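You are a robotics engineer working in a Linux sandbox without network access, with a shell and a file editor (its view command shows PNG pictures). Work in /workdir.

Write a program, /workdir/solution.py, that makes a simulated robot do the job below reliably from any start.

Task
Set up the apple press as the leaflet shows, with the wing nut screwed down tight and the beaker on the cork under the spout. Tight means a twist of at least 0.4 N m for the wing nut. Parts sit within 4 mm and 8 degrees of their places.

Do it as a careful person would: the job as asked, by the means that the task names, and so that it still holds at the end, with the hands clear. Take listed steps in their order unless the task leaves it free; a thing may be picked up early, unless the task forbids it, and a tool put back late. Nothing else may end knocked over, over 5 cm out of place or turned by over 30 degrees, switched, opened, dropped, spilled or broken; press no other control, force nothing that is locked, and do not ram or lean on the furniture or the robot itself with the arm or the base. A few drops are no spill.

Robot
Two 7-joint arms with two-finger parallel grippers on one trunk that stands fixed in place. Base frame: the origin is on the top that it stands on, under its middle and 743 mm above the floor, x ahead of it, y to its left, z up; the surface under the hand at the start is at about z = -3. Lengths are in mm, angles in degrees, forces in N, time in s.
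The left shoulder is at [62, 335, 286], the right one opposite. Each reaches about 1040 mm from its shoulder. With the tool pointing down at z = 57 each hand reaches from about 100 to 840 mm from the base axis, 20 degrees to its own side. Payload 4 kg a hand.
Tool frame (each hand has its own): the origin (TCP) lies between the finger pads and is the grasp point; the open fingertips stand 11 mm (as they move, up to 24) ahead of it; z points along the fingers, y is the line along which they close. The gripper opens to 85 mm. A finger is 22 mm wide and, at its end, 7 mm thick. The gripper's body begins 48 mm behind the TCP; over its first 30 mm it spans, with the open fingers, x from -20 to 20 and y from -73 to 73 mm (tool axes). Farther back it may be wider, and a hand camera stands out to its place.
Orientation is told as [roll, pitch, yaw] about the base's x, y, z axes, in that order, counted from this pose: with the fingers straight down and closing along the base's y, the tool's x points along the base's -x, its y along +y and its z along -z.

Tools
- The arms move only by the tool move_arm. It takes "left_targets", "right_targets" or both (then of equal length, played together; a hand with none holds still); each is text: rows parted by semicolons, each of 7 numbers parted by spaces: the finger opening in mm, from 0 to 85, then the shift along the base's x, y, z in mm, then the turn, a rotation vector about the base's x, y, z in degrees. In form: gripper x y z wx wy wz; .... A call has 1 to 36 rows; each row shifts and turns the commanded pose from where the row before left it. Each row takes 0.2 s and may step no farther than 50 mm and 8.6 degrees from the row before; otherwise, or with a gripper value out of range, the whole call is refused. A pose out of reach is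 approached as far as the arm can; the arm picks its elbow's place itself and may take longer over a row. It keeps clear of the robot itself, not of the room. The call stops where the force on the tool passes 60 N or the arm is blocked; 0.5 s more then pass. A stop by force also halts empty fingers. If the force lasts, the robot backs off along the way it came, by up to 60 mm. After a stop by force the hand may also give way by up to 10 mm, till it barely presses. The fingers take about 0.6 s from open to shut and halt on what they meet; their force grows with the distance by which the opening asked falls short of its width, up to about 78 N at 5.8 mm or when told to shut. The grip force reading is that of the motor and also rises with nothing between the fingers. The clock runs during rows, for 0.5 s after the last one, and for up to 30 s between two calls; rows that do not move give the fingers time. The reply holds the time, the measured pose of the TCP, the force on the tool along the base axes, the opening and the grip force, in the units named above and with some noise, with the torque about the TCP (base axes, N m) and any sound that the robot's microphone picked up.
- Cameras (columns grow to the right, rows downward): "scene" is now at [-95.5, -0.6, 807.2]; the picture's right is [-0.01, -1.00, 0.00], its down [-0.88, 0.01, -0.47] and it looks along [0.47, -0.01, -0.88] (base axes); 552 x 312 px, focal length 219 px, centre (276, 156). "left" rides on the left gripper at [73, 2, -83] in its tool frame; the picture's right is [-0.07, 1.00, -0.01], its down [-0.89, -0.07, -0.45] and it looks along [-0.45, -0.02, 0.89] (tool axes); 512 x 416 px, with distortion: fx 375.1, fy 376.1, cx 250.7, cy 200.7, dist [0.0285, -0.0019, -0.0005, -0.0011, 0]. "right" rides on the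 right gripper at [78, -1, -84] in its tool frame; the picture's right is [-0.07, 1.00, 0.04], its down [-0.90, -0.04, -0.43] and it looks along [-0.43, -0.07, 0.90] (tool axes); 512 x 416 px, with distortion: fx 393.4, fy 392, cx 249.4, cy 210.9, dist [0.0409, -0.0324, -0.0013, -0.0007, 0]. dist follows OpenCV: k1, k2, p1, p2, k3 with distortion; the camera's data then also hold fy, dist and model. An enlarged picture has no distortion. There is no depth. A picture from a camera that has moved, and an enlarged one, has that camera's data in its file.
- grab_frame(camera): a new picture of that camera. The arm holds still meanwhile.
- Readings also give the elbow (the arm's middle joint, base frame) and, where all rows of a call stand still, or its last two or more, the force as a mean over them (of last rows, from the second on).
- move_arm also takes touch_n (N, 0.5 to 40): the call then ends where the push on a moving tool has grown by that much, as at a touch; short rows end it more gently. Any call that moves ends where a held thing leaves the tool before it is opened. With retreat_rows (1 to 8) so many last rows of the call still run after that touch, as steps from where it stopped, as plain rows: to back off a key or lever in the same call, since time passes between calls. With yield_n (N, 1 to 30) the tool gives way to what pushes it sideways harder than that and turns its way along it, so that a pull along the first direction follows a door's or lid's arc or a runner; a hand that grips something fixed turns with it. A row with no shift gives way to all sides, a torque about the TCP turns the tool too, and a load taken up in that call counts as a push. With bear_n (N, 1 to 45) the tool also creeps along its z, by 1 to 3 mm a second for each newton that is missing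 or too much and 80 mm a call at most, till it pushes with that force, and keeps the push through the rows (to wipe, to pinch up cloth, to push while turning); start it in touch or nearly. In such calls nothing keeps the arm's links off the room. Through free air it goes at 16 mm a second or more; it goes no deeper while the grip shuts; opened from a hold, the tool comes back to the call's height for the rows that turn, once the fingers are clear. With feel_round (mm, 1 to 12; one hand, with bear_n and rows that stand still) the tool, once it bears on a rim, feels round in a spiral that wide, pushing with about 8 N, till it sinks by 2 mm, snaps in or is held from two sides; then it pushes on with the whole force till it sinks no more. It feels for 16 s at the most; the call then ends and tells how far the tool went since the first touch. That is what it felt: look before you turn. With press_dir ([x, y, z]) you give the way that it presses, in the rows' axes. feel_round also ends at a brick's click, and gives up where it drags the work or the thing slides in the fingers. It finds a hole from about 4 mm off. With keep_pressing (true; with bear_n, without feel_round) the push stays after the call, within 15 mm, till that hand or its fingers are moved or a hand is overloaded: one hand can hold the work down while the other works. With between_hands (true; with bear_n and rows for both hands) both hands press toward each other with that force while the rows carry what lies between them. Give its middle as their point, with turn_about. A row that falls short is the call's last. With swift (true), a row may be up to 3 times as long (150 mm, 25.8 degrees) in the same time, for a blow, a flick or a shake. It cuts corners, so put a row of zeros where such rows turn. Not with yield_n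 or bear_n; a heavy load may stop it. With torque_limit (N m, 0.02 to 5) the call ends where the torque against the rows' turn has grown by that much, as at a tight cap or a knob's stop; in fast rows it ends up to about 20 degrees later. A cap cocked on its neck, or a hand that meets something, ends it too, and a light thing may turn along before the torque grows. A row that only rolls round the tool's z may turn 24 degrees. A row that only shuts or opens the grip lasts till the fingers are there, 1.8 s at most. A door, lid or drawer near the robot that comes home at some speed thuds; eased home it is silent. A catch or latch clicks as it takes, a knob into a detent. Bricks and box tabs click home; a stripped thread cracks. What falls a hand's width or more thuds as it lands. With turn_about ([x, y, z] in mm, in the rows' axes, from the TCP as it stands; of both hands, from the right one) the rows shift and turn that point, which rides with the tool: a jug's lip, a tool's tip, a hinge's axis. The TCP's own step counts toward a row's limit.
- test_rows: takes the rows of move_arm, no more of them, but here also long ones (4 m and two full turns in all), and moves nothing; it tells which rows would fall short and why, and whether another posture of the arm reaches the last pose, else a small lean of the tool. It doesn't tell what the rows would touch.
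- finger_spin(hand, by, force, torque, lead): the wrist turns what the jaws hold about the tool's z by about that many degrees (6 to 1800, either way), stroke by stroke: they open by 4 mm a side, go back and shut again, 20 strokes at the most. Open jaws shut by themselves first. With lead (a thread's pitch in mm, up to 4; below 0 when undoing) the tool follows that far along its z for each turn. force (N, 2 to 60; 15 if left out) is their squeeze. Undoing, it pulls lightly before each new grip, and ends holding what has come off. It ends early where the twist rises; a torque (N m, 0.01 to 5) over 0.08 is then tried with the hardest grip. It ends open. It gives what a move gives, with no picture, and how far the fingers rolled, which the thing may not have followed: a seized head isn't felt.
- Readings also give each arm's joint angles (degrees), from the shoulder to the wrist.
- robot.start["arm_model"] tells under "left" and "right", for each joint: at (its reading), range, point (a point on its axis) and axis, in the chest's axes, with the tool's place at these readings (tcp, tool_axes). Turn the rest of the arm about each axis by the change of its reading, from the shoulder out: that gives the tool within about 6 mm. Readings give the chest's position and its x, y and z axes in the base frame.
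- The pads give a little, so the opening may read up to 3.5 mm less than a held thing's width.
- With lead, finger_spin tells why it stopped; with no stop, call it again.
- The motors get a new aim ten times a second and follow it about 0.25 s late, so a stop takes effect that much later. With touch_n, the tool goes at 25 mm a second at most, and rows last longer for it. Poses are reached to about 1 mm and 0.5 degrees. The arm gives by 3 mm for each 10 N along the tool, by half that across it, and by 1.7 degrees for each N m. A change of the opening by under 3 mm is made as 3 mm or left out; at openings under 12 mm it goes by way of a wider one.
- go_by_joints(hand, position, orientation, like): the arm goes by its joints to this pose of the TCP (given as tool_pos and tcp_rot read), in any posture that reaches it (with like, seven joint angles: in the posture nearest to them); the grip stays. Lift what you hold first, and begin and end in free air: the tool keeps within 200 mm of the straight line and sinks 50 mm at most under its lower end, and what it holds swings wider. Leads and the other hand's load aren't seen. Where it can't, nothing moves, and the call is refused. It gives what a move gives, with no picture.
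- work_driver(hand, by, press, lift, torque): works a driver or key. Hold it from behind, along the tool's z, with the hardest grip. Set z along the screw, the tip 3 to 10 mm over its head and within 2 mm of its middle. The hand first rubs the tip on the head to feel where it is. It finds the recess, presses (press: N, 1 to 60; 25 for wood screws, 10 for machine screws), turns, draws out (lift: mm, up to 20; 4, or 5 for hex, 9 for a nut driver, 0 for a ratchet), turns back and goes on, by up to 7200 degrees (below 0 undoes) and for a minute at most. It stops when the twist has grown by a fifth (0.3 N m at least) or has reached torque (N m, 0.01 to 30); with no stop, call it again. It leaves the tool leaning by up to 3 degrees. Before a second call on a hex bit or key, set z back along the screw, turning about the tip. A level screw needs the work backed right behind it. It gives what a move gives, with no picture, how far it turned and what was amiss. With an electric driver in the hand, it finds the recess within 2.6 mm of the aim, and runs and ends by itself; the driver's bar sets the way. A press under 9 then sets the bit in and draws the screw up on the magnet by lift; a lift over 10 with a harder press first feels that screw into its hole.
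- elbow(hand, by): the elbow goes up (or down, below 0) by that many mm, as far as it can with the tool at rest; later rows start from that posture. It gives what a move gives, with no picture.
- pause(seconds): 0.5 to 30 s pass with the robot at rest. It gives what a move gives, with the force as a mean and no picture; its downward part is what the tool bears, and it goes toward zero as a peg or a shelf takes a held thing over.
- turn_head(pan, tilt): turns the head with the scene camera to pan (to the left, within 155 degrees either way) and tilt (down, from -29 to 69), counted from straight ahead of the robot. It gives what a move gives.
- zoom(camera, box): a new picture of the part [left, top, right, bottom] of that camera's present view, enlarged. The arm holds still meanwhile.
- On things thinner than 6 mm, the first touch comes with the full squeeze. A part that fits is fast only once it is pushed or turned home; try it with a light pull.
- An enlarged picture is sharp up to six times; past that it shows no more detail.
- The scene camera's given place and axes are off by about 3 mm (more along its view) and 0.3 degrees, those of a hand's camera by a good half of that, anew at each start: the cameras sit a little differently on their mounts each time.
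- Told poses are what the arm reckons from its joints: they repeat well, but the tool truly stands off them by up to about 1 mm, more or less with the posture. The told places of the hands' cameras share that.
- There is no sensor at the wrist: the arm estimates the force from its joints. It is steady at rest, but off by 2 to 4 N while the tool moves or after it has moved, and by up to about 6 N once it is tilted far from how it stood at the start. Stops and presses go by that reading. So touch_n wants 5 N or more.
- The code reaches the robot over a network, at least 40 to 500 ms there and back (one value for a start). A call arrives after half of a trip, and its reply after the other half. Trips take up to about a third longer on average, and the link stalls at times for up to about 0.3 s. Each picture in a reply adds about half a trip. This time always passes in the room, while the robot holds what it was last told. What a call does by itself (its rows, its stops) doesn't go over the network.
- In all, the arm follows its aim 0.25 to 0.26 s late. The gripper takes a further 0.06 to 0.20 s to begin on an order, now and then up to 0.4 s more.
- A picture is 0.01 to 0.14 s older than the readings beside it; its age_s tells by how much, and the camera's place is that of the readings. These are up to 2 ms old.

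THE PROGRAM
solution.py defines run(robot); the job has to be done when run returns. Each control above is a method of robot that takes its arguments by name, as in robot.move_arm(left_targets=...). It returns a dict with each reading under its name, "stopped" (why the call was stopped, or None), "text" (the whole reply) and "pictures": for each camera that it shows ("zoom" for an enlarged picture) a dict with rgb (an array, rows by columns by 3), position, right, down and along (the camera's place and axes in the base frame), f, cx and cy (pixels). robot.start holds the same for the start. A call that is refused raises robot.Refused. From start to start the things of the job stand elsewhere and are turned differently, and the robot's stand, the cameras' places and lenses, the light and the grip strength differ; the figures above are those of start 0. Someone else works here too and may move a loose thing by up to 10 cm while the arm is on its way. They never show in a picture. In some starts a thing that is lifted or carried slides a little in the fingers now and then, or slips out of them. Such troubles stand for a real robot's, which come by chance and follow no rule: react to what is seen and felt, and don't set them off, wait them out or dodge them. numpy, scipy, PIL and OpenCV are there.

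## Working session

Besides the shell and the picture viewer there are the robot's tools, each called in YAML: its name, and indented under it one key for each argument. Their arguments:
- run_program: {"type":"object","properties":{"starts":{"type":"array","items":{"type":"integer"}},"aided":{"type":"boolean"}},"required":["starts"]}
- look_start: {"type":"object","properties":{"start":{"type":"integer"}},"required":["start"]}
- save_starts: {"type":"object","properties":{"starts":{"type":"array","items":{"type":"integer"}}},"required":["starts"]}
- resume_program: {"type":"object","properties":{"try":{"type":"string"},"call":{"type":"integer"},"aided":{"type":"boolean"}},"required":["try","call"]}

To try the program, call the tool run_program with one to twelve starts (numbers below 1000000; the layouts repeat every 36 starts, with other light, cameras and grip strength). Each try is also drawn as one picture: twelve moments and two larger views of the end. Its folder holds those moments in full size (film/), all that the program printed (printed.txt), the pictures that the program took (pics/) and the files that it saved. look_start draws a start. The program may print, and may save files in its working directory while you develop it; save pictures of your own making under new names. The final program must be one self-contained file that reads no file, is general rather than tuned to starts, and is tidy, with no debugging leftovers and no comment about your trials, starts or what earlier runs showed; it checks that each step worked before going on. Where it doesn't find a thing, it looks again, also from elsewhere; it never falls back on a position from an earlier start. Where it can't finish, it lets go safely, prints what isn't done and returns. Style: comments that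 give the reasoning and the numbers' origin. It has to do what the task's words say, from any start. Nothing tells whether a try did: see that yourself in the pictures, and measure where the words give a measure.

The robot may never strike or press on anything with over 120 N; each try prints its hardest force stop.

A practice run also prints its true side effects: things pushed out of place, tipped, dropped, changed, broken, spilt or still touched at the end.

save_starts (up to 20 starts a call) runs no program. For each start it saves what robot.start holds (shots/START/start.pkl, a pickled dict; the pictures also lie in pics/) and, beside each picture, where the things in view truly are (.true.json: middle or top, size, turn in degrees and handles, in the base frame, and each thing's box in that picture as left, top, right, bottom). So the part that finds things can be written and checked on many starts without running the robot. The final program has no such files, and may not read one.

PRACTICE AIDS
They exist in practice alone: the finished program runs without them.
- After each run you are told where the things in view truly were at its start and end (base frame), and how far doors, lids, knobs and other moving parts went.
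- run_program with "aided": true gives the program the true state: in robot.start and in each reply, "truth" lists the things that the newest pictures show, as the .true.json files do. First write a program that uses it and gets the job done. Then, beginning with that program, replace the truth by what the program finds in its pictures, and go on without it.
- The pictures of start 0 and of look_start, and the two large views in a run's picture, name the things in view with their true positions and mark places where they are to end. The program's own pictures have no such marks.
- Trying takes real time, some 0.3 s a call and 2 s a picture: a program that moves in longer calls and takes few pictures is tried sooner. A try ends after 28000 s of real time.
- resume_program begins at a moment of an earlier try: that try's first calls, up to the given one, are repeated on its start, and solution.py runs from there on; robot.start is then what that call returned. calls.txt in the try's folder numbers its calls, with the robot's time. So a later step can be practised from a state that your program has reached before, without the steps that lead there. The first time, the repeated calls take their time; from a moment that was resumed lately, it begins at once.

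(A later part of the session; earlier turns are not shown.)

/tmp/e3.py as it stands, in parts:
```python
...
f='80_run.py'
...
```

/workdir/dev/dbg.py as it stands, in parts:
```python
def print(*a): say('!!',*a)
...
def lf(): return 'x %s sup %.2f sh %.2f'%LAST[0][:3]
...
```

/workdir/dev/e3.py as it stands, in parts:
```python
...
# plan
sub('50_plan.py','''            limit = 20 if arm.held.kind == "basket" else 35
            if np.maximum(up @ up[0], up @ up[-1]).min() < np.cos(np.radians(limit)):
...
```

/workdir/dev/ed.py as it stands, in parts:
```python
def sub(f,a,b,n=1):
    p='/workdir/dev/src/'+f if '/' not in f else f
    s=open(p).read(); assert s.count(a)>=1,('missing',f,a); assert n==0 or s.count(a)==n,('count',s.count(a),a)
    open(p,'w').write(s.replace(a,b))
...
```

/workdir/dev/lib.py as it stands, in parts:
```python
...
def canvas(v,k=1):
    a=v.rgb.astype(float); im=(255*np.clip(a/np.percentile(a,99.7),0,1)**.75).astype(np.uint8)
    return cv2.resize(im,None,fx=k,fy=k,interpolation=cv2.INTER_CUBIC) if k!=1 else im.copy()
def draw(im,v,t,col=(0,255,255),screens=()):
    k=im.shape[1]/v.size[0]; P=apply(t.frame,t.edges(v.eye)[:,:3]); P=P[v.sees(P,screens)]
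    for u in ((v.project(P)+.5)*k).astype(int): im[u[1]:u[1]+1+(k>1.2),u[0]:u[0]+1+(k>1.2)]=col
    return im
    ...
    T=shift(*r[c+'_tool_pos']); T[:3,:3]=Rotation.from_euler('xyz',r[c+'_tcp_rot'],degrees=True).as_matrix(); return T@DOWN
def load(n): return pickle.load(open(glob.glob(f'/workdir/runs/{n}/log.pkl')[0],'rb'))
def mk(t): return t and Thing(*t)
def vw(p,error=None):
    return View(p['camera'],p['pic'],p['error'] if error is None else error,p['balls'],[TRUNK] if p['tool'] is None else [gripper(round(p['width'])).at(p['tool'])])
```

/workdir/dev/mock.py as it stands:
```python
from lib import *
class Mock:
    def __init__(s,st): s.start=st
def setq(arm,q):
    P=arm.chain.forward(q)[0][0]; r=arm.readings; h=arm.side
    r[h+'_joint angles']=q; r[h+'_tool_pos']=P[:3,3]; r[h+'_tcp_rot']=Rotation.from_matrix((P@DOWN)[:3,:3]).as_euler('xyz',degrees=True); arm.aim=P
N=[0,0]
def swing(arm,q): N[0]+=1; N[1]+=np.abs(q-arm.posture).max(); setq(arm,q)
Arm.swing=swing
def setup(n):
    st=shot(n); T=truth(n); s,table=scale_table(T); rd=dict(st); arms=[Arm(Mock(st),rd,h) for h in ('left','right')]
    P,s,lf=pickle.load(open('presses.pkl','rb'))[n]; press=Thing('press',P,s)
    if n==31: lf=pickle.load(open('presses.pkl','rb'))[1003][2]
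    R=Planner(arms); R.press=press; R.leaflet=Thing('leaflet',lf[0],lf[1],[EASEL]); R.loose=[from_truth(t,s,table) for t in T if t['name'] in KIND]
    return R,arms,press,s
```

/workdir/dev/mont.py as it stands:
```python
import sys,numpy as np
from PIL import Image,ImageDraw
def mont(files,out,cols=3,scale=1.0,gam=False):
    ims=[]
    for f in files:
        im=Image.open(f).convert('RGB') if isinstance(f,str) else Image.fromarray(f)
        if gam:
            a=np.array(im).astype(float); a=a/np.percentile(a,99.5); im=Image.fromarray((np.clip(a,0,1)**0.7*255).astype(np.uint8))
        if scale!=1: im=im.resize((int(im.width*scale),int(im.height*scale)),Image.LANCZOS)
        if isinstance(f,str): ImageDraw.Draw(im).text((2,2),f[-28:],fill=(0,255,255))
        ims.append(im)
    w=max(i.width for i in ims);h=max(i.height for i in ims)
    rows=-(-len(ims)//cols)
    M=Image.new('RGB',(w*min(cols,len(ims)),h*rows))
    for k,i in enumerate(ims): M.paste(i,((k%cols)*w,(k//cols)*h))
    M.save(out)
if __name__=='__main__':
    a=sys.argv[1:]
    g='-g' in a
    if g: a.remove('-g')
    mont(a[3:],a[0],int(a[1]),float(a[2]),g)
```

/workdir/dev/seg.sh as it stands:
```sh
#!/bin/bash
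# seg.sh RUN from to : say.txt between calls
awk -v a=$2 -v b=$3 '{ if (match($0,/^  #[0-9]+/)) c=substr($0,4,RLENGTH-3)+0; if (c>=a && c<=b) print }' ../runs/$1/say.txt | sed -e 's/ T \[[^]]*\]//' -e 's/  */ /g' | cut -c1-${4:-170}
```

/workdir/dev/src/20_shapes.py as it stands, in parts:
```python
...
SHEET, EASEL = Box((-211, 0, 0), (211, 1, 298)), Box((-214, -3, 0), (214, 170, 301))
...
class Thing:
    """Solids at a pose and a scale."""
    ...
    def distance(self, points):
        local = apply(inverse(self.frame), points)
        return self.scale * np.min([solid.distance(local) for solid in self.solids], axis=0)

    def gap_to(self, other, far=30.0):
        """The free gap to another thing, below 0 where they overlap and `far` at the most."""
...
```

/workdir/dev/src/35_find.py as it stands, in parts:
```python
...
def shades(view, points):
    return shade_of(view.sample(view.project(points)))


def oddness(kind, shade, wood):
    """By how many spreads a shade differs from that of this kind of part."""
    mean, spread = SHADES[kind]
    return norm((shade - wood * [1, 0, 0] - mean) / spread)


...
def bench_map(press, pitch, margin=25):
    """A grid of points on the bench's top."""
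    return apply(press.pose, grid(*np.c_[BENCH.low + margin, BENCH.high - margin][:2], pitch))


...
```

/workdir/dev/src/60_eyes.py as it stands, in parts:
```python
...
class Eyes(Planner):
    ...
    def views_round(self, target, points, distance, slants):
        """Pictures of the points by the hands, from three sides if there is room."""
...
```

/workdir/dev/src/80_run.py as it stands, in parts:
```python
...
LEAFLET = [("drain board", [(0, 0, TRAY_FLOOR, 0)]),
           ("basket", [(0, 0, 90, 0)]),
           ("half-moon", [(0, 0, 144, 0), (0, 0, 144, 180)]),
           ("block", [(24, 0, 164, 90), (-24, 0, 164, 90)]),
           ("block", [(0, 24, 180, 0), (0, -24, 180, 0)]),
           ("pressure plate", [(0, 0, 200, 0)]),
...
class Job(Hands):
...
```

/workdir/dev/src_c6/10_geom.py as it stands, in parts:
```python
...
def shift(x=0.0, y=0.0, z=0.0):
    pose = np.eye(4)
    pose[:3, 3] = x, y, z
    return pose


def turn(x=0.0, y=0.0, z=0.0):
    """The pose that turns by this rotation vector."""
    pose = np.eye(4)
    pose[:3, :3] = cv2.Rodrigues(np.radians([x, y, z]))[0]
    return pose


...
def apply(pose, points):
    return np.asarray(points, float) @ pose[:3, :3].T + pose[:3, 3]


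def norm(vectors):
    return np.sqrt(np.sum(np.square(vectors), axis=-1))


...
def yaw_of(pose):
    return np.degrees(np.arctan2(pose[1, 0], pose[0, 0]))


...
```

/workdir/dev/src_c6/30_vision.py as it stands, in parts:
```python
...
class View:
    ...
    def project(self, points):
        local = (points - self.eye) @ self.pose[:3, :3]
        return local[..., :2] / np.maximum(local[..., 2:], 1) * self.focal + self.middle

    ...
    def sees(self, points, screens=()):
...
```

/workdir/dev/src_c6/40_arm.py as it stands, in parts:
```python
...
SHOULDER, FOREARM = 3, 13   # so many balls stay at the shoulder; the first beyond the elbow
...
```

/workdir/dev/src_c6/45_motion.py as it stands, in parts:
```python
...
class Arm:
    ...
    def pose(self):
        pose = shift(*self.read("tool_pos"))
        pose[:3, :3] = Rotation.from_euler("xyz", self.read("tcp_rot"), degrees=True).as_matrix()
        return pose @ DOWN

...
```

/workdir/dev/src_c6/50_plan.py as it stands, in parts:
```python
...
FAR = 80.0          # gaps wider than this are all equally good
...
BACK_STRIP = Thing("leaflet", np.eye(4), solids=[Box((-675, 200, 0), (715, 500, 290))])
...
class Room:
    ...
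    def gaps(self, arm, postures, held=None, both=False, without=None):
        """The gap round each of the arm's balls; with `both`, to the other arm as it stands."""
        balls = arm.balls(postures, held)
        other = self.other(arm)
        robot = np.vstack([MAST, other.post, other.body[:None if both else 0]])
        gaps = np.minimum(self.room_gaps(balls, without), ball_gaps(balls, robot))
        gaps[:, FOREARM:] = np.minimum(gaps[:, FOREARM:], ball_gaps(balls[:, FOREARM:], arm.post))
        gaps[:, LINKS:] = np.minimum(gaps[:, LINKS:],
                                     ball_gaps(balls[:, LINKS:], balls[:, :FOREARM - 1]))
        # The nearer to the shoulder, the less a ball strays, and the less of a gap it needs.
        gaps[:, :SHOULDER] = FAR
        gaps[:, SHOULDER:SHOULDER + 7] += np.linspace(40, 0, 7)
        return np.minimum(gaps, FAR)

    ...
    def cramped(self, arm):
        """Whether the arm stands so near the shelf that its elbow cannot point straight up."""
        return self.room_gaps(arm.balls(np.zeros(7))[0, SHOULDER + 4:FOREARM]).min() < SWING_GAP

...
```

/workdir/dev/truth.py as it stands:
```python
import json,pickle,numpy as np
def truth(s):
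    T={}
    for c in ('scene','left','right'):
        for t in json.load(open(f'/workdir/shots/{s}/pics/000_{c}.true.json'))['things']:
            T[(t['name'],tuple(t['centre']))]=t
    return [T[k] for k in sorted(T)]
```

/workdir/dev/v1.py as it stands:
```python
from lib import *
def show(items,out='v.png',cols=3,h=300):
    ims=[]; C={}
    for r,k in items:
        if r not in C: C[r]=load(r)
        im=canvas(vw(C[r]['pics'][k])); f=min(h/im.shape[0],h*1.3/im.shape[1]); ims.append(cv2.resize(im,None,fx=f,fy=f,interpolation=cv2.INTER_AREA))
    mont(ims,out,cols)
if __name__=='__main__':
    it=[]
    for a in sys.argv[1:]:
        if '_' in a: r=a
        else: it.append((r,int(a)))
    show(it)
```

```bash
cd /workdir/dev; export OMP_NUM_THREADS=1 OPENBLAS_NUM_THREADS=1; cat > t25.py <<'E'
from mock import *
L=load('034_start119'); st=L['start']; S=L['state'][min(L['state'])]
J=Job(Mock(st)); J.press=mk(S['press']); l,r=J.arms
print(l.posture,l.pose[:3,3],J.gaps(l,l.posture,None,True).round(),r.posture,J.cramped(l))
J.look=lambda arm,pts:type('V',(),{'eye':(arm.pose@arm.mount)[:3,3]})
for nm in ('make_way','travel','cheapest'):
    def w(f,nm=nm):
        def g(arm,*a):
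            try: o=f(arm,*a); print(nm,arm.side,'ok' if nm!='cheapest' else (len(a[1]),len(a[2]),o and o.postures[0].round())); return o
            except NoWay as e: print(nm,arm.side,e); raise
        return g
    setattr(J,nm,w(getattr(J,nm)))
t=apply(J.press.frame,(15,0,110)); print([v.eye for v in J.views_round(t,None,340,[28])])
E
python3 t25.py
```

```text
[-108.4  -43.1  -75.1   89.   -42.3  100.8 -151.2] [417.  194.  334.6] [[80. 80. 80.  9. 46. 80. 80. 80. 80. 80. 80. 80. 80. 80. 80. 80. 80. 80. 80. 80. 80. 23. 17. 69. 63. 80. 80. 80. 80. 80. 80.]] [ 19.9  11.  -22.2  85.    4.2  84.6 138. ] True
cheapest right (24, 100, array([ 20.,  17., -29.,  83.,  12.,  72., 142.]))
travel left ok
make_way left ok
travel right ok
cheapest right (13, 35, array([ 48.,  40.,   0.,  42.,  10., 101.,  54.]))
travel left ok
make_way left ok
travel right ok
make_way right ok
travel left ok
make_way left ok
make_way right ok
travel left ok
make_way left ok
make_way right ok
cheapest left (13, 0, None)
cheapest right (19, 74, array([ 38.,  25., -18.,  69.,  18.,  84.,  90.]))
travel left ok
make_way left ok
make_way right ok
travel left ok
make_way left ok
make_way right ok
travel left ok
make_way left ok
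make_way right ok
cheapest left (19, 0, None)
cheapest right (42, 87, array([71., 13., -8., 82., 30., 85., 79.]))
travel left ok
make_way left ok
make_way right ok
travel left ok
make_way left ok
make_way right ok
travel left ok
make_way left ok
make_way right ok
cheapest left (42, 0, None)
[array([339.12, -51.83, 413.12])]
```

```bash
cd /workdir/dev; export OMP_NUM_THREADS=1 OPENBLAS_NUM_THREADS=1; python3 - <<'E'
from ed import *
sub('50_plan.py','''        gaps[:, :SHOULDER] = FAR
''','''        # A shoulder may even stand within BACK_STRIP, and must be free to turn there.
        gaps[:, :SHOULDER if self.leaflet else SHOULDER + 2] = FAR
''')
E
python3 t25.py | tail -8; ./build.sh aid.py spy.py dbg.py
```

```text
cheapest right (13, 35, array([ 48.,  40.,   0.,  42.,  10., 101.,  54.]))
travel left ok
make_way left ok
travel right ok
cheapest right (7, 34, array([ 25.,  35.,   5.,  52., -13.,  98., -86.]))
make_way left ok
travel right ok
[array([339.12, -51.83, 413.12]), array([451.99, 143.68, 413.12]), array([ 573.12, -148.75,  413.12])]
```

run_program:
  starts: [34,200,201,202,203,204,205,206,207,208,209,211]
  aided: true

```text
start 34: the program ran to its end; ended at 2446 s after 958 calls; force stops 0; side effects: none; picture: runs/038_start34/film.png
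truly, at the start (base frame, mm): drain board middle [453.0, 425.0, 4.0], turned -11.0 degrees; press basket middle [49.0, 480.0, 30.0], turned 34.0 degrees; half-moon plate middle [439.0, 622.0, 5.0], turned 58.0 degrees; half-moon plate middle [445.0, 729.0, 5.0], turned 178.0 degrees; notched block middle [280.0, 51.0, 3.0], turned -49.0 degrees; notched block middle [252.0, -247.0, 3.0], turned 62.0 degrees; notched block middle [264.0, -35.0, 3.0], turned 4.0 degrees; notched block middle [396.0, 121.0, 3.0], turned 30.0 degrees; pressure plate middle [23.0, 661.0, 3.0], turned 70.0 degrees; enamel beaker middle [93.0, 223.0, 20.0], turned 168.0 degrees; wing nut middle [388.0, -150.0, 5.0], turned -90.0 degrees; press leaflet middle [591.0, -47.0, 135.0], turned -85.0 degrees
truly, at the end (base frame, mm): drain board middle [279.0, 308.0, 91.0], turned -51.0 degrees; press basket middle [280.0, 309.0, 125.0], turned 59.0 degrees; half-moon plate middle [251.0, 307.0, 158.0], turned 94.0 degrees; half-moon plate middle [308.0, 310.0, 158.0], turned -87.0 degrees; notched block middle [254.0, 307.0, 194.0], turned -87.0 degrees; notched block middle [306.0, 309.0, 194.0], turned 93.0 degrees; notched block middle [281.0, 282.0, 177.0], turned 3.0 degrees; pressure plate middle [280.0, 308.0, 215.0], turned -72.0 degrees; enamel beaker middle [93.0, 223.0, 20.0], turned 168.0 degrees; wing nut middle [531.0, 197.0, 5.0], turned -96.0 degrees

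start 200: the program ran to its end; ended at 969 s after 433 calls; force stops 0; side effects: none; picture: runs/038_start200/film.png
truly, at the start (base frame, mm): drain board middle [414.0, 80.0, 10.0], turned 62.0 degrees; press basket middle [448.0, 279.0, 32.0], turned -87.0 degrees; half-moon plate middle [279.0, 489.0, 11.0], turned -160.0 degrees; half-moon plate middle [338.0, 265.0, 11.0], turned -70.0 degrees; notched block middle [375.0, -35.0, 9.0], turned -135.0 degrees; notched block middle [26.0, -160.0, 9.0], turned -12.0 degrees; notched block middle [176.0, -412.0, 9.0], turned 172.0 degrees; notched block middle [401.0, -103.0, 9.0], turned -152.0 degrees; pressure plate middle [185.0, 233.0, 9.0], turned -84.0 degrees; enamel beaker middle [232.0, -315.0, 24.0], turned 96.0 degrees; wing nut middle [275.0, -396.0, 11.0], turned 87.0 degrees
truly, at the end (base frame, mm): drain board middle [250.0, 8.0, 86.0], turned 41.0 degrees; press basket middle [250.0, 7.0, 116.0], turned -90.0 degrees; half-moon plate middle [225.0, 5.0, 145.0], turned 95.0 degrees; half-moon plate middle [275.0, 9.0, 145.0], turned -85.0 degrees; notched block middle [252.0, -15.0, 162.0], turned -175.0 degrees; notched block middle [228.0, 5.0, 176.0], turned 95.0 degrees; notched block middle [248.0, 29.0, 162.0], turned -175.0 degrees; pressure plate middle [250.0, 8.0, 195.0], turned -104.0 degrees; enamel beaker middle [262.0, -102.0, 37.0], turned 16.0 degrees; wing nut middle [250.0, 8.0, 215.0], turned -92.0 degrees

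start 201: the program ran to its end; ended at 887 s after 368 calls; force stops 0; side effects: none; picture: runs/038_start201/film.png
truly, at the start (base frame, mm): drain board middle [539.0, 80.0, 11.0], turned -153.0 degrees; press basket middle [177.0, 133.0, 36.0], turned -65.0 degrees; half-moon plate middle [351.0, 169.0, 12.0], turned 155.0 degrees; half-moon plate middle [291.0, 318.0, 12.0], turned -66.0 degrees; notched block middle [421.0, -217.0, 10.0], turned -75.0 degrees; notched block middle [336.0, -529.0, 10.0], turned -88.0 degrees; notched block middle [348.0, -364.0, 10.0], turned -93.0 degrees; notched block middle [473.0, -387.0, 10.0], turned 153.0 degrees; pressure plate middle [458.0, 381.0, 10.0], turned -69.0 degrees; enamel beaker middle [331.0, -238.0, 27.0], turned -19.0 degrees; wing nut middle [213.0, -256.0, 12.0], turned 41.0 degrees
truly, at the end (base frame, mm): drain board middle [303.0, -24.0, 96.0], turned -173.0 degrees; press basket middle [303.0, -22.0, 129.0], turned -93.0 degrees; half-moon plate middle [275.0, -22.0, 161.0], turned 86.0 degrees; half-moon plate middle [331.0, -25.0, 161.0], turned -94.0 degrees; notched block middle [301.0, -49.0, 179.0], turned -4.0 degrees; notched block middle [278.0, -23.0, 196.0], turned -94.0 degrees; notched block middle [305.0, 0.0, 179.0], turned -4.0 degrees; notched block middle [328.0, -27.0, 196.0], turned 86.0 degrees; pressure plate middle [302.0, -25.0, 216.0], turned -129.0 degrees; enamel beaker middle [294.0, -146.0, 41.0], turned -100.0 degrees; wing nut middle [303.0, -25.0, 239.0], turned -17.0 degrees; press leaflet middle [640.0, -313.0, 127.0], turned -93.0 degrees

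start 202: the program ran to its end; ended at 811 s after 365 calls; force stops 0; side effects: none; picture: runs/038_start202/film.png
truly, at the start (base frame, mm): drain board middle [582.0, 205.0, 2.0], turned 163.0 degrees; press basket middle [349.0, 219.0, 27.0], turned -1.0 degrees; half-moon plate middle [475.0, 372.0, 3.0], turned 155.0 degrees; half-moon plate middle [475.0, 545.0, 3.0], turned -11.0 degrees; notched block middle [499.0, -26.0, 1.0], turned 92.0 degrees; notched block middle [301.0, -435.0, 1.0], turned 155.0 degrees; notched block middle [409.0, -134.0, 1.0], turned -111.0 degrees; notched block middle [228.0, -191.0, 1.0], turned -10.0 degrees; pressure plate middle [274.0, 366.0, 1.0], turned 134.0 degrees; enamel beaker middle [80.0, -187.0, 18.0], turned 48.0 degrees; wing nut middle [417.0, -257.0, 3.0], turned -84.0 degrees; press leaflet middle [657.0, -226.0, 130.0], turned -83.0 degrees
truly, at the end (base frame, mm): drain board middle [302.0, 54.0, 88.0], turned 143.0 degrees; press basket middle [302.0, 55.0, 122.0], turned 1.0 degrees; half-moon plate middle [274.0, 52.0, 154.0], turned 93.0 degrees; half-moon plate middle [330.0, 55.0, 154.0], turned -87.0 degrees; notched block middle [301.0, 78.0, 173.0], turned -177.0 degrees; notched block middle [304.0, 28.0, 173.0], turned 4.0 degrees; notched block middle [277.0, 50.0, 190.0], turned 94.0 degrees; pressure plate middle [302.0, 53.0, 210.0], turned 154.0 degrees; enamel beaker middle [310.0, -71.0, 33.0], turned -12.0 degrees; wing nut middle [302.0, 54.0, 233.0], turned 172.0 degrees

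start 203: the program ran to its end; ended at 1061 s after 441 calls; force stops 0; side effects: none; picture: runs/038_start203/film.png
truly, at the start (base frame, mm): drain board middle [502.0, 299.0, 3.0], turned -131.0 degrees; press basket middle [268.0, 366.0, 28.0], turned 148.0 degrees; half-moon plate middle [418.0, -212.0, 4.0], turned 66.0 degrees; half-moon plate middle [334.0, 523.0, 4.0], turned 144.0 degrees; notched block middle [99.0, -180.0, 2.0], turned -41.0 degrees; notched block middle [429.0, -41.0, 2.0], turned -148.0 degrees; notched block middle [194.0, -2.0, 2.0], turned -58.0 degrees; notched block middle [309.0, -174.0, 2.0], turned 62.0 degrees; enamel beaker middle [335.0, -51.0, 19.0], turned -75.0 degrees; wing nut middle [447.0, 560.0, 4.0], turned 53.0 degrees; press leaflet middle [670.0, -49.0, 116.0], turned -88.0 degrees
truly, at the end (base frame, mm): drain board middle [320.0, 193.0, 88.0], turned -149.0 degrees; press basket middle [321.0, 192.0, 121.0], turned 180.0 degrees; half-moon plate middle [349.0, 194.0, 153.0], turned -89.0 degrees; half-moon plate middle [292.0, 192.0, 153.0], turned 91.0 degrees; notched block middle [295.0, 192.0, 187.0], turned 91.0 degrees; notched block middle [321.0, 217.0, 171.0], turned 1.0 degrees; notched block middle [321.0, 168.0, 171.0], turned 2.0 degrees; pressure plate middle [320.0, 194.0, 208.0], turned -86.0 degrees; enamel beaker middle [322.0, 72.0, 33.0], turned -172.0 degrees; wing nut middle [319.0, 193.0, 230.0], turned 103.0 degrees

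start 204: the program ran to its end; ended at 1111 s after 469 calls; force stops 0; side effects: none; picture: runs/038_start204/film.png
truly, at the start (base frame, mm): drain board middle [515.0, 107.0, 7.0], turned -31.0 degrees; press basket middle [262.0, 274.0, 32.0], turned -41.0 degrees; half-moon plate middle [407.0, 438.0, 8.0], turned -33.0 degrees; half-moon plate middle [445.0, 299.0, 8.0], turned -84.0 degrees; notched block middle [25.0, -190.0, 6.0], turned -9.0 degrees; notched block middle [101.0, -90.0, 6.0], turned 60.0 degrees; notched block middle [273.0, -160.0, 6.0], turned 46.0 degrees; notched block middle [426.0, -142.0, 6.0], turned -40.0 degrees; pressure plate middle [281.0, 491.0, 6.0], turned -14.0 degrees; enamel beaker middle [175.0, -372.0, 23.0], turned -138.0 degrees; wing nut middle [175.0, -19.0, 8.0], turned 14.0 degrees
truly, at the end (base frame, mm): drain board middle [324.0, 83.0, 93.0], turned -52.0 degrees; press basket middle [325.0, 83.0, 127.0], turned -45.0 degrees; half-moon plate middle [297.0, 86.0, 159.0], turned 85.0 degrees; half-moon plate middle [353.0, 81.0, 159.0], turned -95.0 degrees; notched block middle [299.0, 85.0, 195.0], turned 85.0 degrees; notched block middle [326.0, 107.0, 178.0], turned -5.0 degrees; notched block middle [349.0, 80.0, 194.0], turned 86.0 degrees; notched block middle [323.0, 57.0, 178.0], turned -4.0 degrees; pressure plate middle [323.0, 82.0, 215.0], turned -34.0 degrees; enamel beaker middle [314.0, -41.0, 38.0], turned 138.0 degrees; wing nut middle [323.0, 83.0, 238.0], turned 150.0 degrees

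start 205: the program ran to its end; ended at 1014 s after 479 calls; force stops 0; side effects: none; picture: runs/038_start205/film.png
truly, at the start (base frame, mm): drain board middle [587.0, 145.0, 7.0], turned 175.0 degrees; press basket middle [227.0, 219.0, 30.0], turned -160.0 degrees; half-moon plate middle [381.0, -134.0, 8.0], turned -154.0 degrees; half-moon plate middle [553.0, 399.0, 8.0], turned 126.0 degrees; notched block middle [479.0, -21.0, 6.0], turned -161.0 degrees; notched block middle [34.0, -120.0, 6.0], turned -70.0 degrees; notched block middle [187.0, -205.0, 6.0], turned 5.0 degrees; notched block middle [423.0, -289.0, 6.0], turned -41.0 degrees; pressure plate middle [407.0, 520.0, 6.0], turned -139.0 degrees; enamel beaker middle [295.0, -274.0, 21.0], turned 39.0 degrees; wing nut middle [188.0, 352.0, 8.0], turned 47.0 degrees; press leaflet middle [619.0, -317.0, 129.0], turned -89.0 degrees
truly, at the end (base frame, mm): drain board middle [301.0, 50.0, 84.0], turned 175.0 degrees; press basket middle [301.0, 52.0, 114.0], turned -133.0 degrees; half-moon plate middle [325.0, 51.0, 143.0], turned -92.0 degrees; half-moon plate middle [275.0, 53.0, 143.0], turned 87.0 degrees; notched block middle [299.0, 28.0, 160.0], turned 177.0 degrees; notched block middle [322.0, 51.0, 175.0], turned 86.0 degrees; notched block middle [302.0, 73.0, 160.0], turned -3.0 degrees; notched block middle [277.0, 52.0, 175.0], turned -94.0 degrees; pressure plate middle [300.0, 51.0, 194.0], turned 141.0 degrees; enamel beaker middle [296.0, -61.0, 34.0], turned -41.0 degrees; wing nut middle [300.0, 50.0, 214.0], turned -61.0 degrees

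start 206: the program ran to its end; ended at 1060 s after 401 calls; force stops 0; side effects: none; picture: runs/038_start206/film.png
truly, at the start (base frame, mm): drain board middle [206.0, -28.0, 4.0], turned -56.0 degrees; press basket middle [481.0, -224.0, 26.0], turned 180.0 degrees; half-moon plate middle [130.0, 158.0, 5.0], turned -58.0 degrees; half-moon plate middle [624.0, -78.0, 5.0], turned -39.0 degrees; notched block middle [317.0, -563.0, 3.0], turned 142.0 degrees; notched block middle [241.0, -629.0, 3.0], turned 28.0 degrees; notched block middle [101.0, -222.0, 3.0], turned 87.0 degrees; notched block middle [351.0, -409.0, 3.0], turned -18.0 degrees; pressure plate middle [446.0, 151.0, 3.0], turned 97.0 degrees; enamel beaker middle [258.0, -413.0, 18.0], turned 91.0 degrees; press leaflet middle [462.0, -664.0, 124.0], turned -94.0 degrees
truly, at the end (base frame, mm): drain board middle [313.0, -204.0, 81.0], turned 4.0 degrees; press basket middle [314.0, -205.0, 111.0], turned 175.0 degrees; half-moon plate middle [338.0, -207.0, 141.0], turned -97.0 degrees; half-moon plate middle [288.0, -201.0, 141.0], turned 83.0 degrees; notched block middle [292.0, -200.0, 173.0], turned 83.0 degrees; notched block middle [311.0, -226.0, 158.0], turned -7.0 degrees; pressure plate middle [314.0, -203.0, 191.0], turned 57.0 degrees; enamel beaker middle [302.0, -315.0, 31.0], turned 52.0 degrees; wing nut middle [313.0, -204.0, 212.0], turned -3.0 degrees; press leaflet middle [462.0, -664.0, 124.0], turned -94.0 degrees

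start 207: the program ran to its end; ended at 789 s after 367 calls; force stops 0; side effects: none; picture: runs/038_start207/film.png
truly, at the start (base frame, mm): drain board middle [484.0, 191.0, 6.0], turned 87.0 degrees; press basket middle [301.0, 156.0, 31.0], turned 156.0 degrees; half-moon plate middle [205.0, 301.0, 7.0], turned 166.0 degrees; half-moon plate middle [428.0, 489.0, 7.0], turned 35.0 degrees; notched block middle [468.0, -446.0, 4.0], turned 121.0 degrees; notched block middle [371.0, -317.0, 4.0], turned 32.0 degrees; notched block middle [476.0, -184.0, 4.0], turned -98.0 degrees; notched block middle [181.0, -48.0, 4.0], turned 89.0 degrees; pressure plate middle [407.0, 331.0, 4.0], turned 152.0 degrees; enamel beaker middle [479.0, -336.0, 22.0], turned 50.0 degrees; wing nut middle [389.0, -438.0, 7.0], turned 104.0 degrees
truly, at the end (base frame, mm): drain board middle [334.0, -24.0, 93.0], turned 7.0 degrees; press basket middle [335.0, -22.0, 127.0], turned 159.0 degrees; half-moon plate middle [363.0, -22.0, 160.0], turned -88.0 degrees; half-moon plate middle [307.0, -25.0, 160.0], turned 92.0 degrees; notched block middle [308.0, -23.0, 196.0], turned 92.0 degrees; notched block middle [334.0, 2.0, 179.0], turned 2.0 degrees; pressure plate middle [334.0, -25.0, 217.0], turned 71.0 degrees; enamel beaker middle [340.0, -150.0, 36.0], turned 50.0 degrees; wing nut middle [333.0, -24.0, 241.0], turned 4.0 degrees

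start 208: the program ran to its end; ended at 1468 s after 684 calls; force stops 0; side effects: none; picture: runs/038_start208/film.png
truly, at the start (base frame, mm): drain board middle [508.0, 144.0, 5.0], turned 48.0 degrees; press basket middle [175.0, 153.0, 28.0], turned 109.0 degrees; half-moon plate middle [186.0, 300.0, 6.0], turned 92.0 degrees; half-moon plate middle [297.0, 224.0, 6.0], turned -90.0 degrees; notched block middle [327.0, -321.0, 4.0], turned 78.0 degrees; notched block middle [471.0, -250.0, 4.0], turned 56.0 degrees; notched block middle [308.0, -409.0, 4.0], turned -142.0 degrees; notched block middle [177.0, -432.0, 4.0], turned 6.0 degrees; pressure plate middle [460.0, 405.0, 4.0], turned 160.0 degrees; enamel beaker middle [447.0, -57.0, 19.0], turned -55.0 degrees; wing nut middle [448.0, -372.0, 6.0], turned -125.0 degrees
truly, at the end (base frame, mm): drain board middle [317.0, -10.0, 83.0], turned 27.0 degrees; press basket middle [318.0, -10.0, 113.0], turned 102.0 degrees; half-moon plate middle [291.0, -9.0, 143.0], turned 88.0 degrees; half-moon plate middle [341.0, -10.0, 143.0], turned -92.0 degrees; notched block middle [316.0, -31.0, 160.0], turned -2.0 degrees; notched block middle [317.0, 14.0, 160.0], turned 178.0 degrees; notched block middle [294.0, -8.0, 175.0], turned -92.0 degrees; pressure plate middle [318.0, -9.0, 194.0], turned 63.0 degrees; enamel beaker middle [313.0, -120.0, 33.0], turned -75.0 degrees; wing nut middle [317.0, -9.0, 215.0], turned -113.0 degrees; press leaflet middle [660.0, -295.0, 121.0], turned -85.0 degrees

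start 209: the program ran to its end; ended at 791 s after 355 calls; force stops 0; side effects: none; picture: runs/038_start209/film.png
truly, at the start (base frame, mm): drain board middle [488.0, 337.0, 11.0], turned -13.0 degrees; press basket middle [397.0, 518.0, 37.0], turned -67.0 degrees; half-moon plate middle [614.0, 607.0, 12.0], turned -140.0 degrees; notched block middle [314.0, 67.0, 10.0], turned 92.0 degrees; notched block middle [232.0, -141.0, 10.0], turned -173.0 degrees; notched block middle [202.0, -7.0, 10.0], turned 120.0 degrees; pressure plate middle [271.0, 834.0, 10.0], turned -151.0 degrees; enamel beaker middle [484.0, 123.0, 27.0], turned 148.0 degrees; wing nut middle [143.0, 102.0, 12.0], turned 10.0 degrees; press leaflet middle [654.0, -35.0, 143.0], turned -92.0 degrees
truly, at the end (base frame, mm): drain board middle [322.0, 332.0, 99.0], turned -14.0 degrees; press basket middle [321.0, 332.0, 134.0], turned -66.0 degrees; half-moon plate middle [351.0, 332.0, 167.0], turned -90.0 degrees; half-moon plate middle [293.0, 331.0, 167.0], turned 90.0 degrees; notched block middle [322.0, 306.0, 186.0], turned 0.0 degrees; notched block middle [321.0, 357.0, 186.0], turned -179.0 degrees; notched block middle [297.0, 332.0, 203.0], turned -89.0 degrees; notched block middle [349.0, 332.0, 203.0], turned 90.0 degrees; pressure plate middle [323.0, 332.0, 224.0], turned 165.0 degrees; enamel beaker middle [324.0, 204.0, 43.0], turned 167.0 degrees; wing nut middle [322.0, 331.0, 248.0], turned -5.0 degrees

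start 211: the program ran to its end; ended at 1273 s after 520 calls; force stops 0; side effects: none; picture: runs/038_start211/film.png
truly, at the start (base frame, mm): drain board middle [363.0, 211.0, 6.0], turned -165.0 degrees; press basket middle [320.0, -278.0, 32.0], turned -173.0 degrees; half-moon plate middle [13.0, -119.0, 7.0], turned 80.0 degrees; half-moon plate middle [195.0, 22.0, 7.0], turned -131.0 degrees; notched block middle [506.0, 63.0, 5.0], turned 18.0 degrees; notched block middle [693.0, -299.0, 5.0], turned -114.0 degrees; notched block middle [650.0, 34.0, 5.0], turned -86.0 degrees; notched block middle [783.0, 13.0, 5.0], turned -155.0 degrees; pressure plate middle [270.0, -150.0, 5.0], turned -90.0 degrees; enamel beaker middle [778.0, -81.0, 22.0], turned 9.0 degrees; wing nut middle [906.0, -31.0, 7.0], turned -5.0 degrees
truly, at the end (base frame, mm): drain board middle [440.0, -55.0, 93.0], turned 175.0 degrees; press basket middle [441.0, -54.0, 127.0], turned -175.0 degrees; half-moon plate middle [439.0, -83.0, 160.0], turned 178.0 degrees; half-moon plate middle [442.0, -27.0, 160.0], turned -2.0 degrees; notched block middle [465.0, -55.0, 179.0], turned 88.0 degrees; notched block middle [441.0, -31.0, 196.0], turned -2.0 degrees; notched block middle [415.0, -54.0, 179.0], turned -93.0 degrees; notched block middle [440.0, -80.0, 196.0], turned -2.0 degrees; pressure plate middle [440.0, -55.0, 217.0], turned -109.0 degrees; enamel beaker middle [565.0, -61.0, 37.0], turned 89.0 degrees; wing nut middle [439.0, -56.0, 240.0], turned 38.0 degrees
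```

```bash
cd /workdir/dev; python3 sm.py 038; python3 fin.py 038 | cut -c1-150
```

```text
start34 FAILED calls 958 t 2446 grip 51 [] slide@184 blo 2mm/8d slide@250 pre 5mm/0d 
   268 the left arm did not get there: stopped (left hand): the held thing left the tool. 
   331 no wing nut was found within reach. 
   390 no wing nut was found within reach. 
   451 no wing nut was found within reach. 
   511 no wing nut was found within reach. 
   577 no wing nut was found within reach. 
   641 no wing nut was found within reach. 
   704 no wing nut was found within reach. 
   766 no wing nut was found within reach. 
   828 no wing nut was found within reach. 
   892 no wing nut was found within reach. 
   955 no wing nut was found within reach. 
start200 DONE calls 433 t 969 grip 36 ['tight z 220.6'] 
   101 the half-moon is not where it was. 
start201 DONE calls 368 t 886 grip 62 ['tight z 221.9'] slide@62 bas 5mm/1dL slide@92 bas 3mm/3dL 
start202 DONE calls 365 t 810 grip 60 ['tight z 220.7']  
start203 DONE calls 441 t 1061 grip 41 ['tight z 220.8'] 
   252 the pressure plate is not where it was. 
   309 the left arm did not get there: stopped (left hand): the held thing left the tool. 
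start204 DONE calls 469 t 1110 grip 51 ['tight z 219.7'] 
   173 the block is not where it was. 
start205 DONE calls 479 t 1014 grip 94 ['tight z 221.7'] 
   112 the basket does not go down to its place. 
   163 the half-moon is not where it was. 
start206 DONE calls 400 t 1060 grip 57 ['tight z 219.7'] 
   70 the basket is not where it was. 
start207 DONE calls 367 t 789 grip 80 ['tight z 221.2']  
start208 DONE calls 684 t 1468 grip 46 ['tight z 220.0'] 
   165 the half-moon does not go down to its place. 
   170 the right arm did not get there: stopped (right hand): the held thing left the tool. 
   202 the left arm did not get there: stopped (left hand): the held thing left the tool. 
   261 the half-moon does not go down to its place. 
   323 the half-moon does not go down to its place. 
   463 the right arm was stopped: stopped in row 8 (right hand): the held thing left the tool. 
   524 the left arm did not get there: stopped (left hand): the held thing left the tool. 
start209 DONE calls 355 t 791 grip 41 ['tight z 220.5'] slide@46 dra 6mm/2d slide@77 bas 1mm/6dL slide@79 bas 5mm/2d 
start211 DONE calls 520 t 1273 grip 47 ['tight z 220.4'] 
   119 the half-moon does not seem to sit right. 
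   199 the block is not where it was. 
start200 axis[ 0.  -0.4  0.4] dr0.2 ba1.0 ha0.8 ha1.4 bl0.9 bl1.2 bl1.0 bl1.3 pr0.0 be2.2 wi0.0
start201 axis[-0.4  0.1  0.7] dr1.2 ba3.1![-3.  -0.2  0.9] y0 t0 ha1.6 ha2.5 bl0.8 bl1.3 bl0.7 bl1.3 pr1.2 be1.4 wi1.6
start202 axis[-0.6 -1.1  0.3] dr0.5 ba1.0 ha0.3 ha0.8 bl1.2 bl1.0 bl1.1 bl2.4 pr1.2 be2.3 wi0.1
start203 axis[ 0.9 -0.3  1.3] dr1.2 ba2.4 ha2.6 ha1.5 bl0.8 bl2.6 bl1.6 bl0.6 pr1.5 be1.6 wi0.4
start204 axis[ 0.1 -0.9  0.3] dr1.1 ba2.0 ha2.3 ha1.9 bl1.0 bl1.5 bl1.7 bl2.2 pr1.2 be1.7 wi0.2
start205 axis[-0.3  0.5 -0. ] dr1.0 ba2.2 ha2.1 ha1.9 bl0.4 bl2.0 bl1.2 bl1.2 pr1.1 be1.2 wi0.3
start206 axis[1.2 0.7 0.4] dr0.4 ba1.5 ha0.5 ha0.5 bl1.6 bl1.9 bl2.3 bl0.9 pr1.6 be2.9 wi0.0
start207 axis[ 0.7 -0.4  0.3] dr1.0 ba2.8 ha1.7 ha2.7 bl0.5 bl2.0 bl2.0 bl1.2 pr1.4 be2.5 wi0.9
start208 axis[0.1 0.4 0.6] dr1.2 ba1.4 ha1.4 ha1.9 bl1.1 bl1.1 bl0.7 bl1.0 pr1.2 be2.3 wi1.2
start209 axis[ 0.6  0.5 -0.2] dr1.3 ba1.4 ha0.9 ha0.2 bl0.9 bl1.1 bl1.5 bl1.7 pr1.8 be2.0 wi0.2
start211 axis[0.3 0.4 0.2] dr1.5 ba2.9 ha1.9 ha1.9 bl2.2 bl1.0 bl1.7 bl2.5 pr1.4 be1.6 wi0.0
start34 axis[ 0.   0.  -0.1] dr0.8 ba1.3 ha0.5 ha0.6 bl0.9 bl0.6 bl1.2 bl0.8 pr0.9 be197.3![ -49.5 -190.5  -14.1] y0 t0 wi360.7![ 123.3  245.7 -233.5]
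```

```bash
cd /workdir/dev; ./seg.sh 038_start34 264 331 150 | grep -vE " go |survey" | cut -c1-140; ./seg.sh 038_start34 267 269 150 | grep " go "; grep -E "^>press" ../runs/038_start34/say.txt; python3 - <<'E'
from lib import *
L=load('038_start34')
for k,p in enumerate(L['pics'][:140]):
    if p['call']>268:
        v=vw(p); q=np.array([[531,197,5.]])
        if v.sees(q)[0]: print(k,p['camera'],p['tag'],v.project(q).round(),[(t['tilt']) for t in p['truth'] or [] if t['name']=='wing nut'],end='; ')
E
```

```text
 #264 t579 mo l [ 388.4 -151. 20.9] F [ 0.2 -1.7 0.9] w 32.5 0.1 
 #265 t580 mo l [ 388.3 -151. 20.9] F [-0.1 -1.6 1.6] w 27.5 49.5 
 #266 t583 mo l [ 388.2 -150.2 126.4] F [-0.2 -0.9 -1.6] w 27.5 50.1 
 pic 79 left check_hold
>hold x [ 0.2 0. -0.3 -0. 0.7 -0.4] sup 0.86 sh 0.93 err [-0. -0. 0.1] yaw 0 tilt 0/0
!! Trying again, as the left arm did not get there: stopped (left hand): the held thing left the tool; the commanded pose is now the measure
 #269 t587 mo l [423.4 104.4 279.3] F [0.2 0.6 0.9] w 0.0 39.9 
 #270 t588 mo l [423.4 104.4 279.2] F [0.1 0.6 0.9] w 49.6 0.1 
@ 270 == recheck
>recheck 9
@ 270 ==== wing nut
 pic 84 left views_round
 pic 85 left views_round
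>examine wing nut [530. 196.3 -7.1] 28 [0.0] []
 pic 86 left views_round
 pic 87 left views_round
 pic 88 left views_round
>examine wing nut [279.5 308. 238.9] 80 [0.0] []
 pic 89 right search
 pic 90 left search
 pic 91 left views_round
 pic 92 left views_round
 pic 93 left views_round
>examine wing nut [423.4 104.6 -7.1] 120 [0.0] []
 pic 98 left search
 pic 99 left search
 pic 100 right views_round
 pic 101 right views_round
>examine wing nut [281.3 270.9 6.7] 150 [0.0] []
 pic 102 left search
 pic 107 left search
 pic 108 left search
 pic 113 left search
 pic 114 left search
>search ['wing nut'] [('be', 94, 224)]
!! Trying again, as no wing nut was found within reach.
@ 332 == recheck
>recheck 9
@ 332 ==== wing nut
 #268 t586 go l [423.4 105.6 281.6] F [-1. -0.8 0.5] w 0.0 40.1 stopped (left hand): the held thing left the tool; the commanded pose is now the measu
>press [279.5 308.   -7.1] -87.2 1.061 true [1.06, -7.0] head [4.4 2.8 0. ] leaflet [489.5 -58.8] missing ['basket', 'half-moon']
80 scene survey [[536. 110.]] [0]; 81 scene survey [[479. 227.]] [0]; 83 scene survey [[212.  74.]] [0]; 84 left views_round [[256. 206.]] [0]; 85 left views_round [[253. 220.]] [0]; 86 left views_round [[119. 179.]] [0]; 89 right search [[370. 280.]] [0]; 91 left views_round [[ 92. 144.]] [0]; 93 left views_round [[424. 167.]] [0]; 98 left search [[182. 292.]] [0]; 100 right views_round [[ 62. 204.]] [0]; 109 scene survey [[536. 110.]] [0]; 110 scene survey [[479. 227.]] [0]; 112 scene survey [[212.  74.]] [0]; 115 scene survey [[536. 110.]] [0]; 116 scene survey [[479. 227.]] [0]; 118 scene survey [[212.  74.]] [0]; 119 left views_round [[256. 216.]] [0]; 120 left views_round [[274. 217.]] [0]; 121 left views_round [[324. 188.]] [0]; 124 right search [[ 60. 135.]] [0]; 126 left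 views_round [[ 93. 146.]] [0]; 127 left views_round [[250. 262.]] [0]; 129 scene survey [[536. 110.]] [0]; 130 scene survey [[479. 227.]] [0]; 132 scene survey [[212.  74.]] [0]; 136 right views_round [[ 30. 155.]] [0]; 137 left search [[79. 56.]] [0]; 138 scene survey [[536. 110.]] [0]; 139 scene survey [[479. 227.]] [0]; 
```

```bash
cd /workdir/dev; export OMP_NUM_THREADS=1 OPENBLAS_NUM_THREADS=1; python3 v1.py 038_start34 83 84 85; python3 - <<'E'
from lib import *
L=load('038_start34'); S=L['state'][270]; lf=Thing(*S['leaflet'],[EASEL]); q=np.array([[531,197,5.]])
print(lf.distance(q))
for k in (84,85,119,120,121):
    v=vw(L['pics'][k]); sh=shades(v,(q+[[1,20,5]])[None])[0]; b=bench_map(mk(S['press']),15).reshape(-1,3); w=np.median(shades(v,b[v.sees(b,[lf])][None])[0],axis=0)
    print(k,v.eye,v.sees(q,[lf]),sh,w,oddness('wing nut',sh,w))
E
```

```text
[18.49]
84 [447.33 281.63 266.29] [ True] [[4.28 1.19 0.33]] [4.82 0.2  0.24] [0.95]
85 [401.36  69.51 227.15] [False] [[3.82 1.46 0.5 ]] [4.99 0.19 0.23] [2.1]
119 [410.85 196.43 266.39] [ True] [[4.02 1.37 0.45]] [4.94 0.22 0.25] [1.55]
120 [621.43 351.19 227.24] [ True] [[4.59 1.03 0.23]] [5.14 0.16 0.21] [0.65]
121 [128.72 459.65 512.44] [ True] [[3.96 1.4  0.29]] [5.25 0.15 0.2 ] [1.86]
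```

View /workdir/dev/v.png

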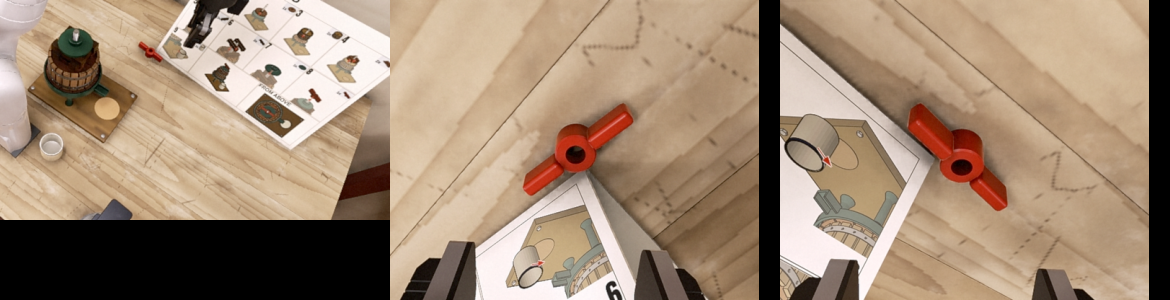

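```bash
cd /workdir/dev; export OMP_NUM_THREADS=1 OPENBLAS_NUM_THREADS=1; grep "^>examine" ../runs/038_start34/say.txt | grep " 28 " | cut -c1-80 | head -5; cat > t26.py <<'E'
from lib import *
L=load('038_start34'); S=L['state'][270]; lf=Thing(*S['leaflet'],[EASEL]); press=mk(S['press']); print(lf.scale,lf.pose[:3,3],yaw_of(lf.pose),[t for t in L['start']['truth'] if 'leaf' in t['name']][0]['centre'],Thing('leaflet',lf.pose,lf.scale,[SHEET]).centre)
nut=Thing('wing nut',shift(531,197,-7.1)@turn(z=-96),press.scale); print(nut.gap_to(lf))
ims=[]
for k in (84,85,120):
    v=vw(L['pics'][k]); im=canvas(v); draw(im,v,nut); draw(im,v,Thing('leaflet',lf.pose,lf.scale,[SHEET]),(255,0,255)); ims.append(im)
mont(ims,'v.png',3)
E
python3 t26.py
```

```text
>examine wing nut [530.  196.3  -7.1] 28 [0.0] []
>examine wing nut [529.8 196.   -7.1] 28 [0.0] []
>examine wing nut [529.4 196.1  -7.1] 28 [0.26] []
>examine wing nut [530.2 222.7  -7.1] 28 [0.0] []
>examine wing nut [528.7 196.   -7.1] 28 [0.0] []
1.082840406347104 [489.51 -58.81  -7.1 ] -84.12624599016019 [591.0, -47.0, 135.0] [562.85 -51.26 136.41]
-25.54083091322847
```

View /workdir/dev/v.png

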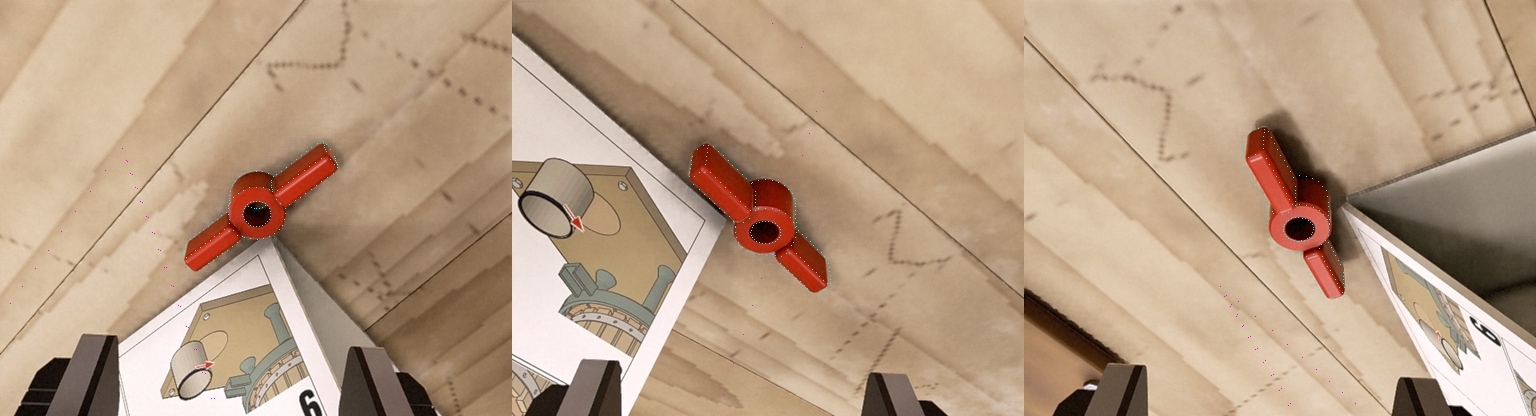

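```bash
cd /workdir/dev; export OMP_NUM_THREADS=1 OPENBLAS_NUM_THREADS=1; python3 - <<'E'
from lib import *
for d in sorted(glob.glob('/workdir/runs/03[48]_*')):
    L=pickle.load(open(d+'/log.pkl','rb')); S=L['state'][min(L['state'])]; seen=[]
    for p in L['pics']:
        for t in p['truth'] or []:
            if 'leaf' in t['name'] and (not seen or norm(np.subtract(seen[-1][1],t['centre']))>2): seen.append((p['call'],t['centre'],t['yaw']))
    if not S['leaflet']: print(d[14:],'NO LEAFLET'); continue
    lf=Thing(*S['leaflet'],[SHEET]); print(d[14:],round(lf.scale,2),((seen[0][1]-lf.centre)@turn(z=yaw_of(lf.pose))[:3,:3]).round(),seen if seen[1:] else '')
E
```

```text
034_start109 1.07 [-5. 17. -3.] 
034_start115 1.02 [ 1. 23. -1.] 
034_start118 1.0 [ 8. 26. -1.] 
034_start119 0.99 [-5. 21. -3.] 
034_start139 1.03 [ -0.  27. -12.] 
034_start155 0.99 [-3. 22. -3.] 
034_start28 0.95 [ 5. 25. -0.] 
034_start30 1.06 [ 3. 16. -2.] 
034_start32 1.03 [ 4. 34.  1.] 
034_start33 0.96 [ 2. 25. -1.] 
034_start34 1.08 [-1. 29. -1.] 
034_start35 1.06 [ 8. 34. -4.] 
038_start200 0.98 [ 2. 28. -2.] 
038_start201 0.95 [-0. 37.  0.] 
038_start202 1.05 [-5. 34. -1.] 
038_start203 0.96 [ 9. 31. -4.] 
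038_start204 1.0 [-16.  24.  -5.] 
038_start205 1.0 [ 6. 28. -1.] 
038_start206 0.93 [18. 32.  6.] 
038_start207 0.97 [ 0. 30. -1.] 
038_start208 0.96 [-1. 21. -1.] 
038_start209 1.09 [-3. 13. -1.] 
038_start211 0.97 [-2. 23. -3.] 
038_start34 1.08 [-1. 28. -1.] [(2, [591.0, -47.0, 135.0], -85.0), (271, [633.0, -45.0, 135.0], -95.0)]
```

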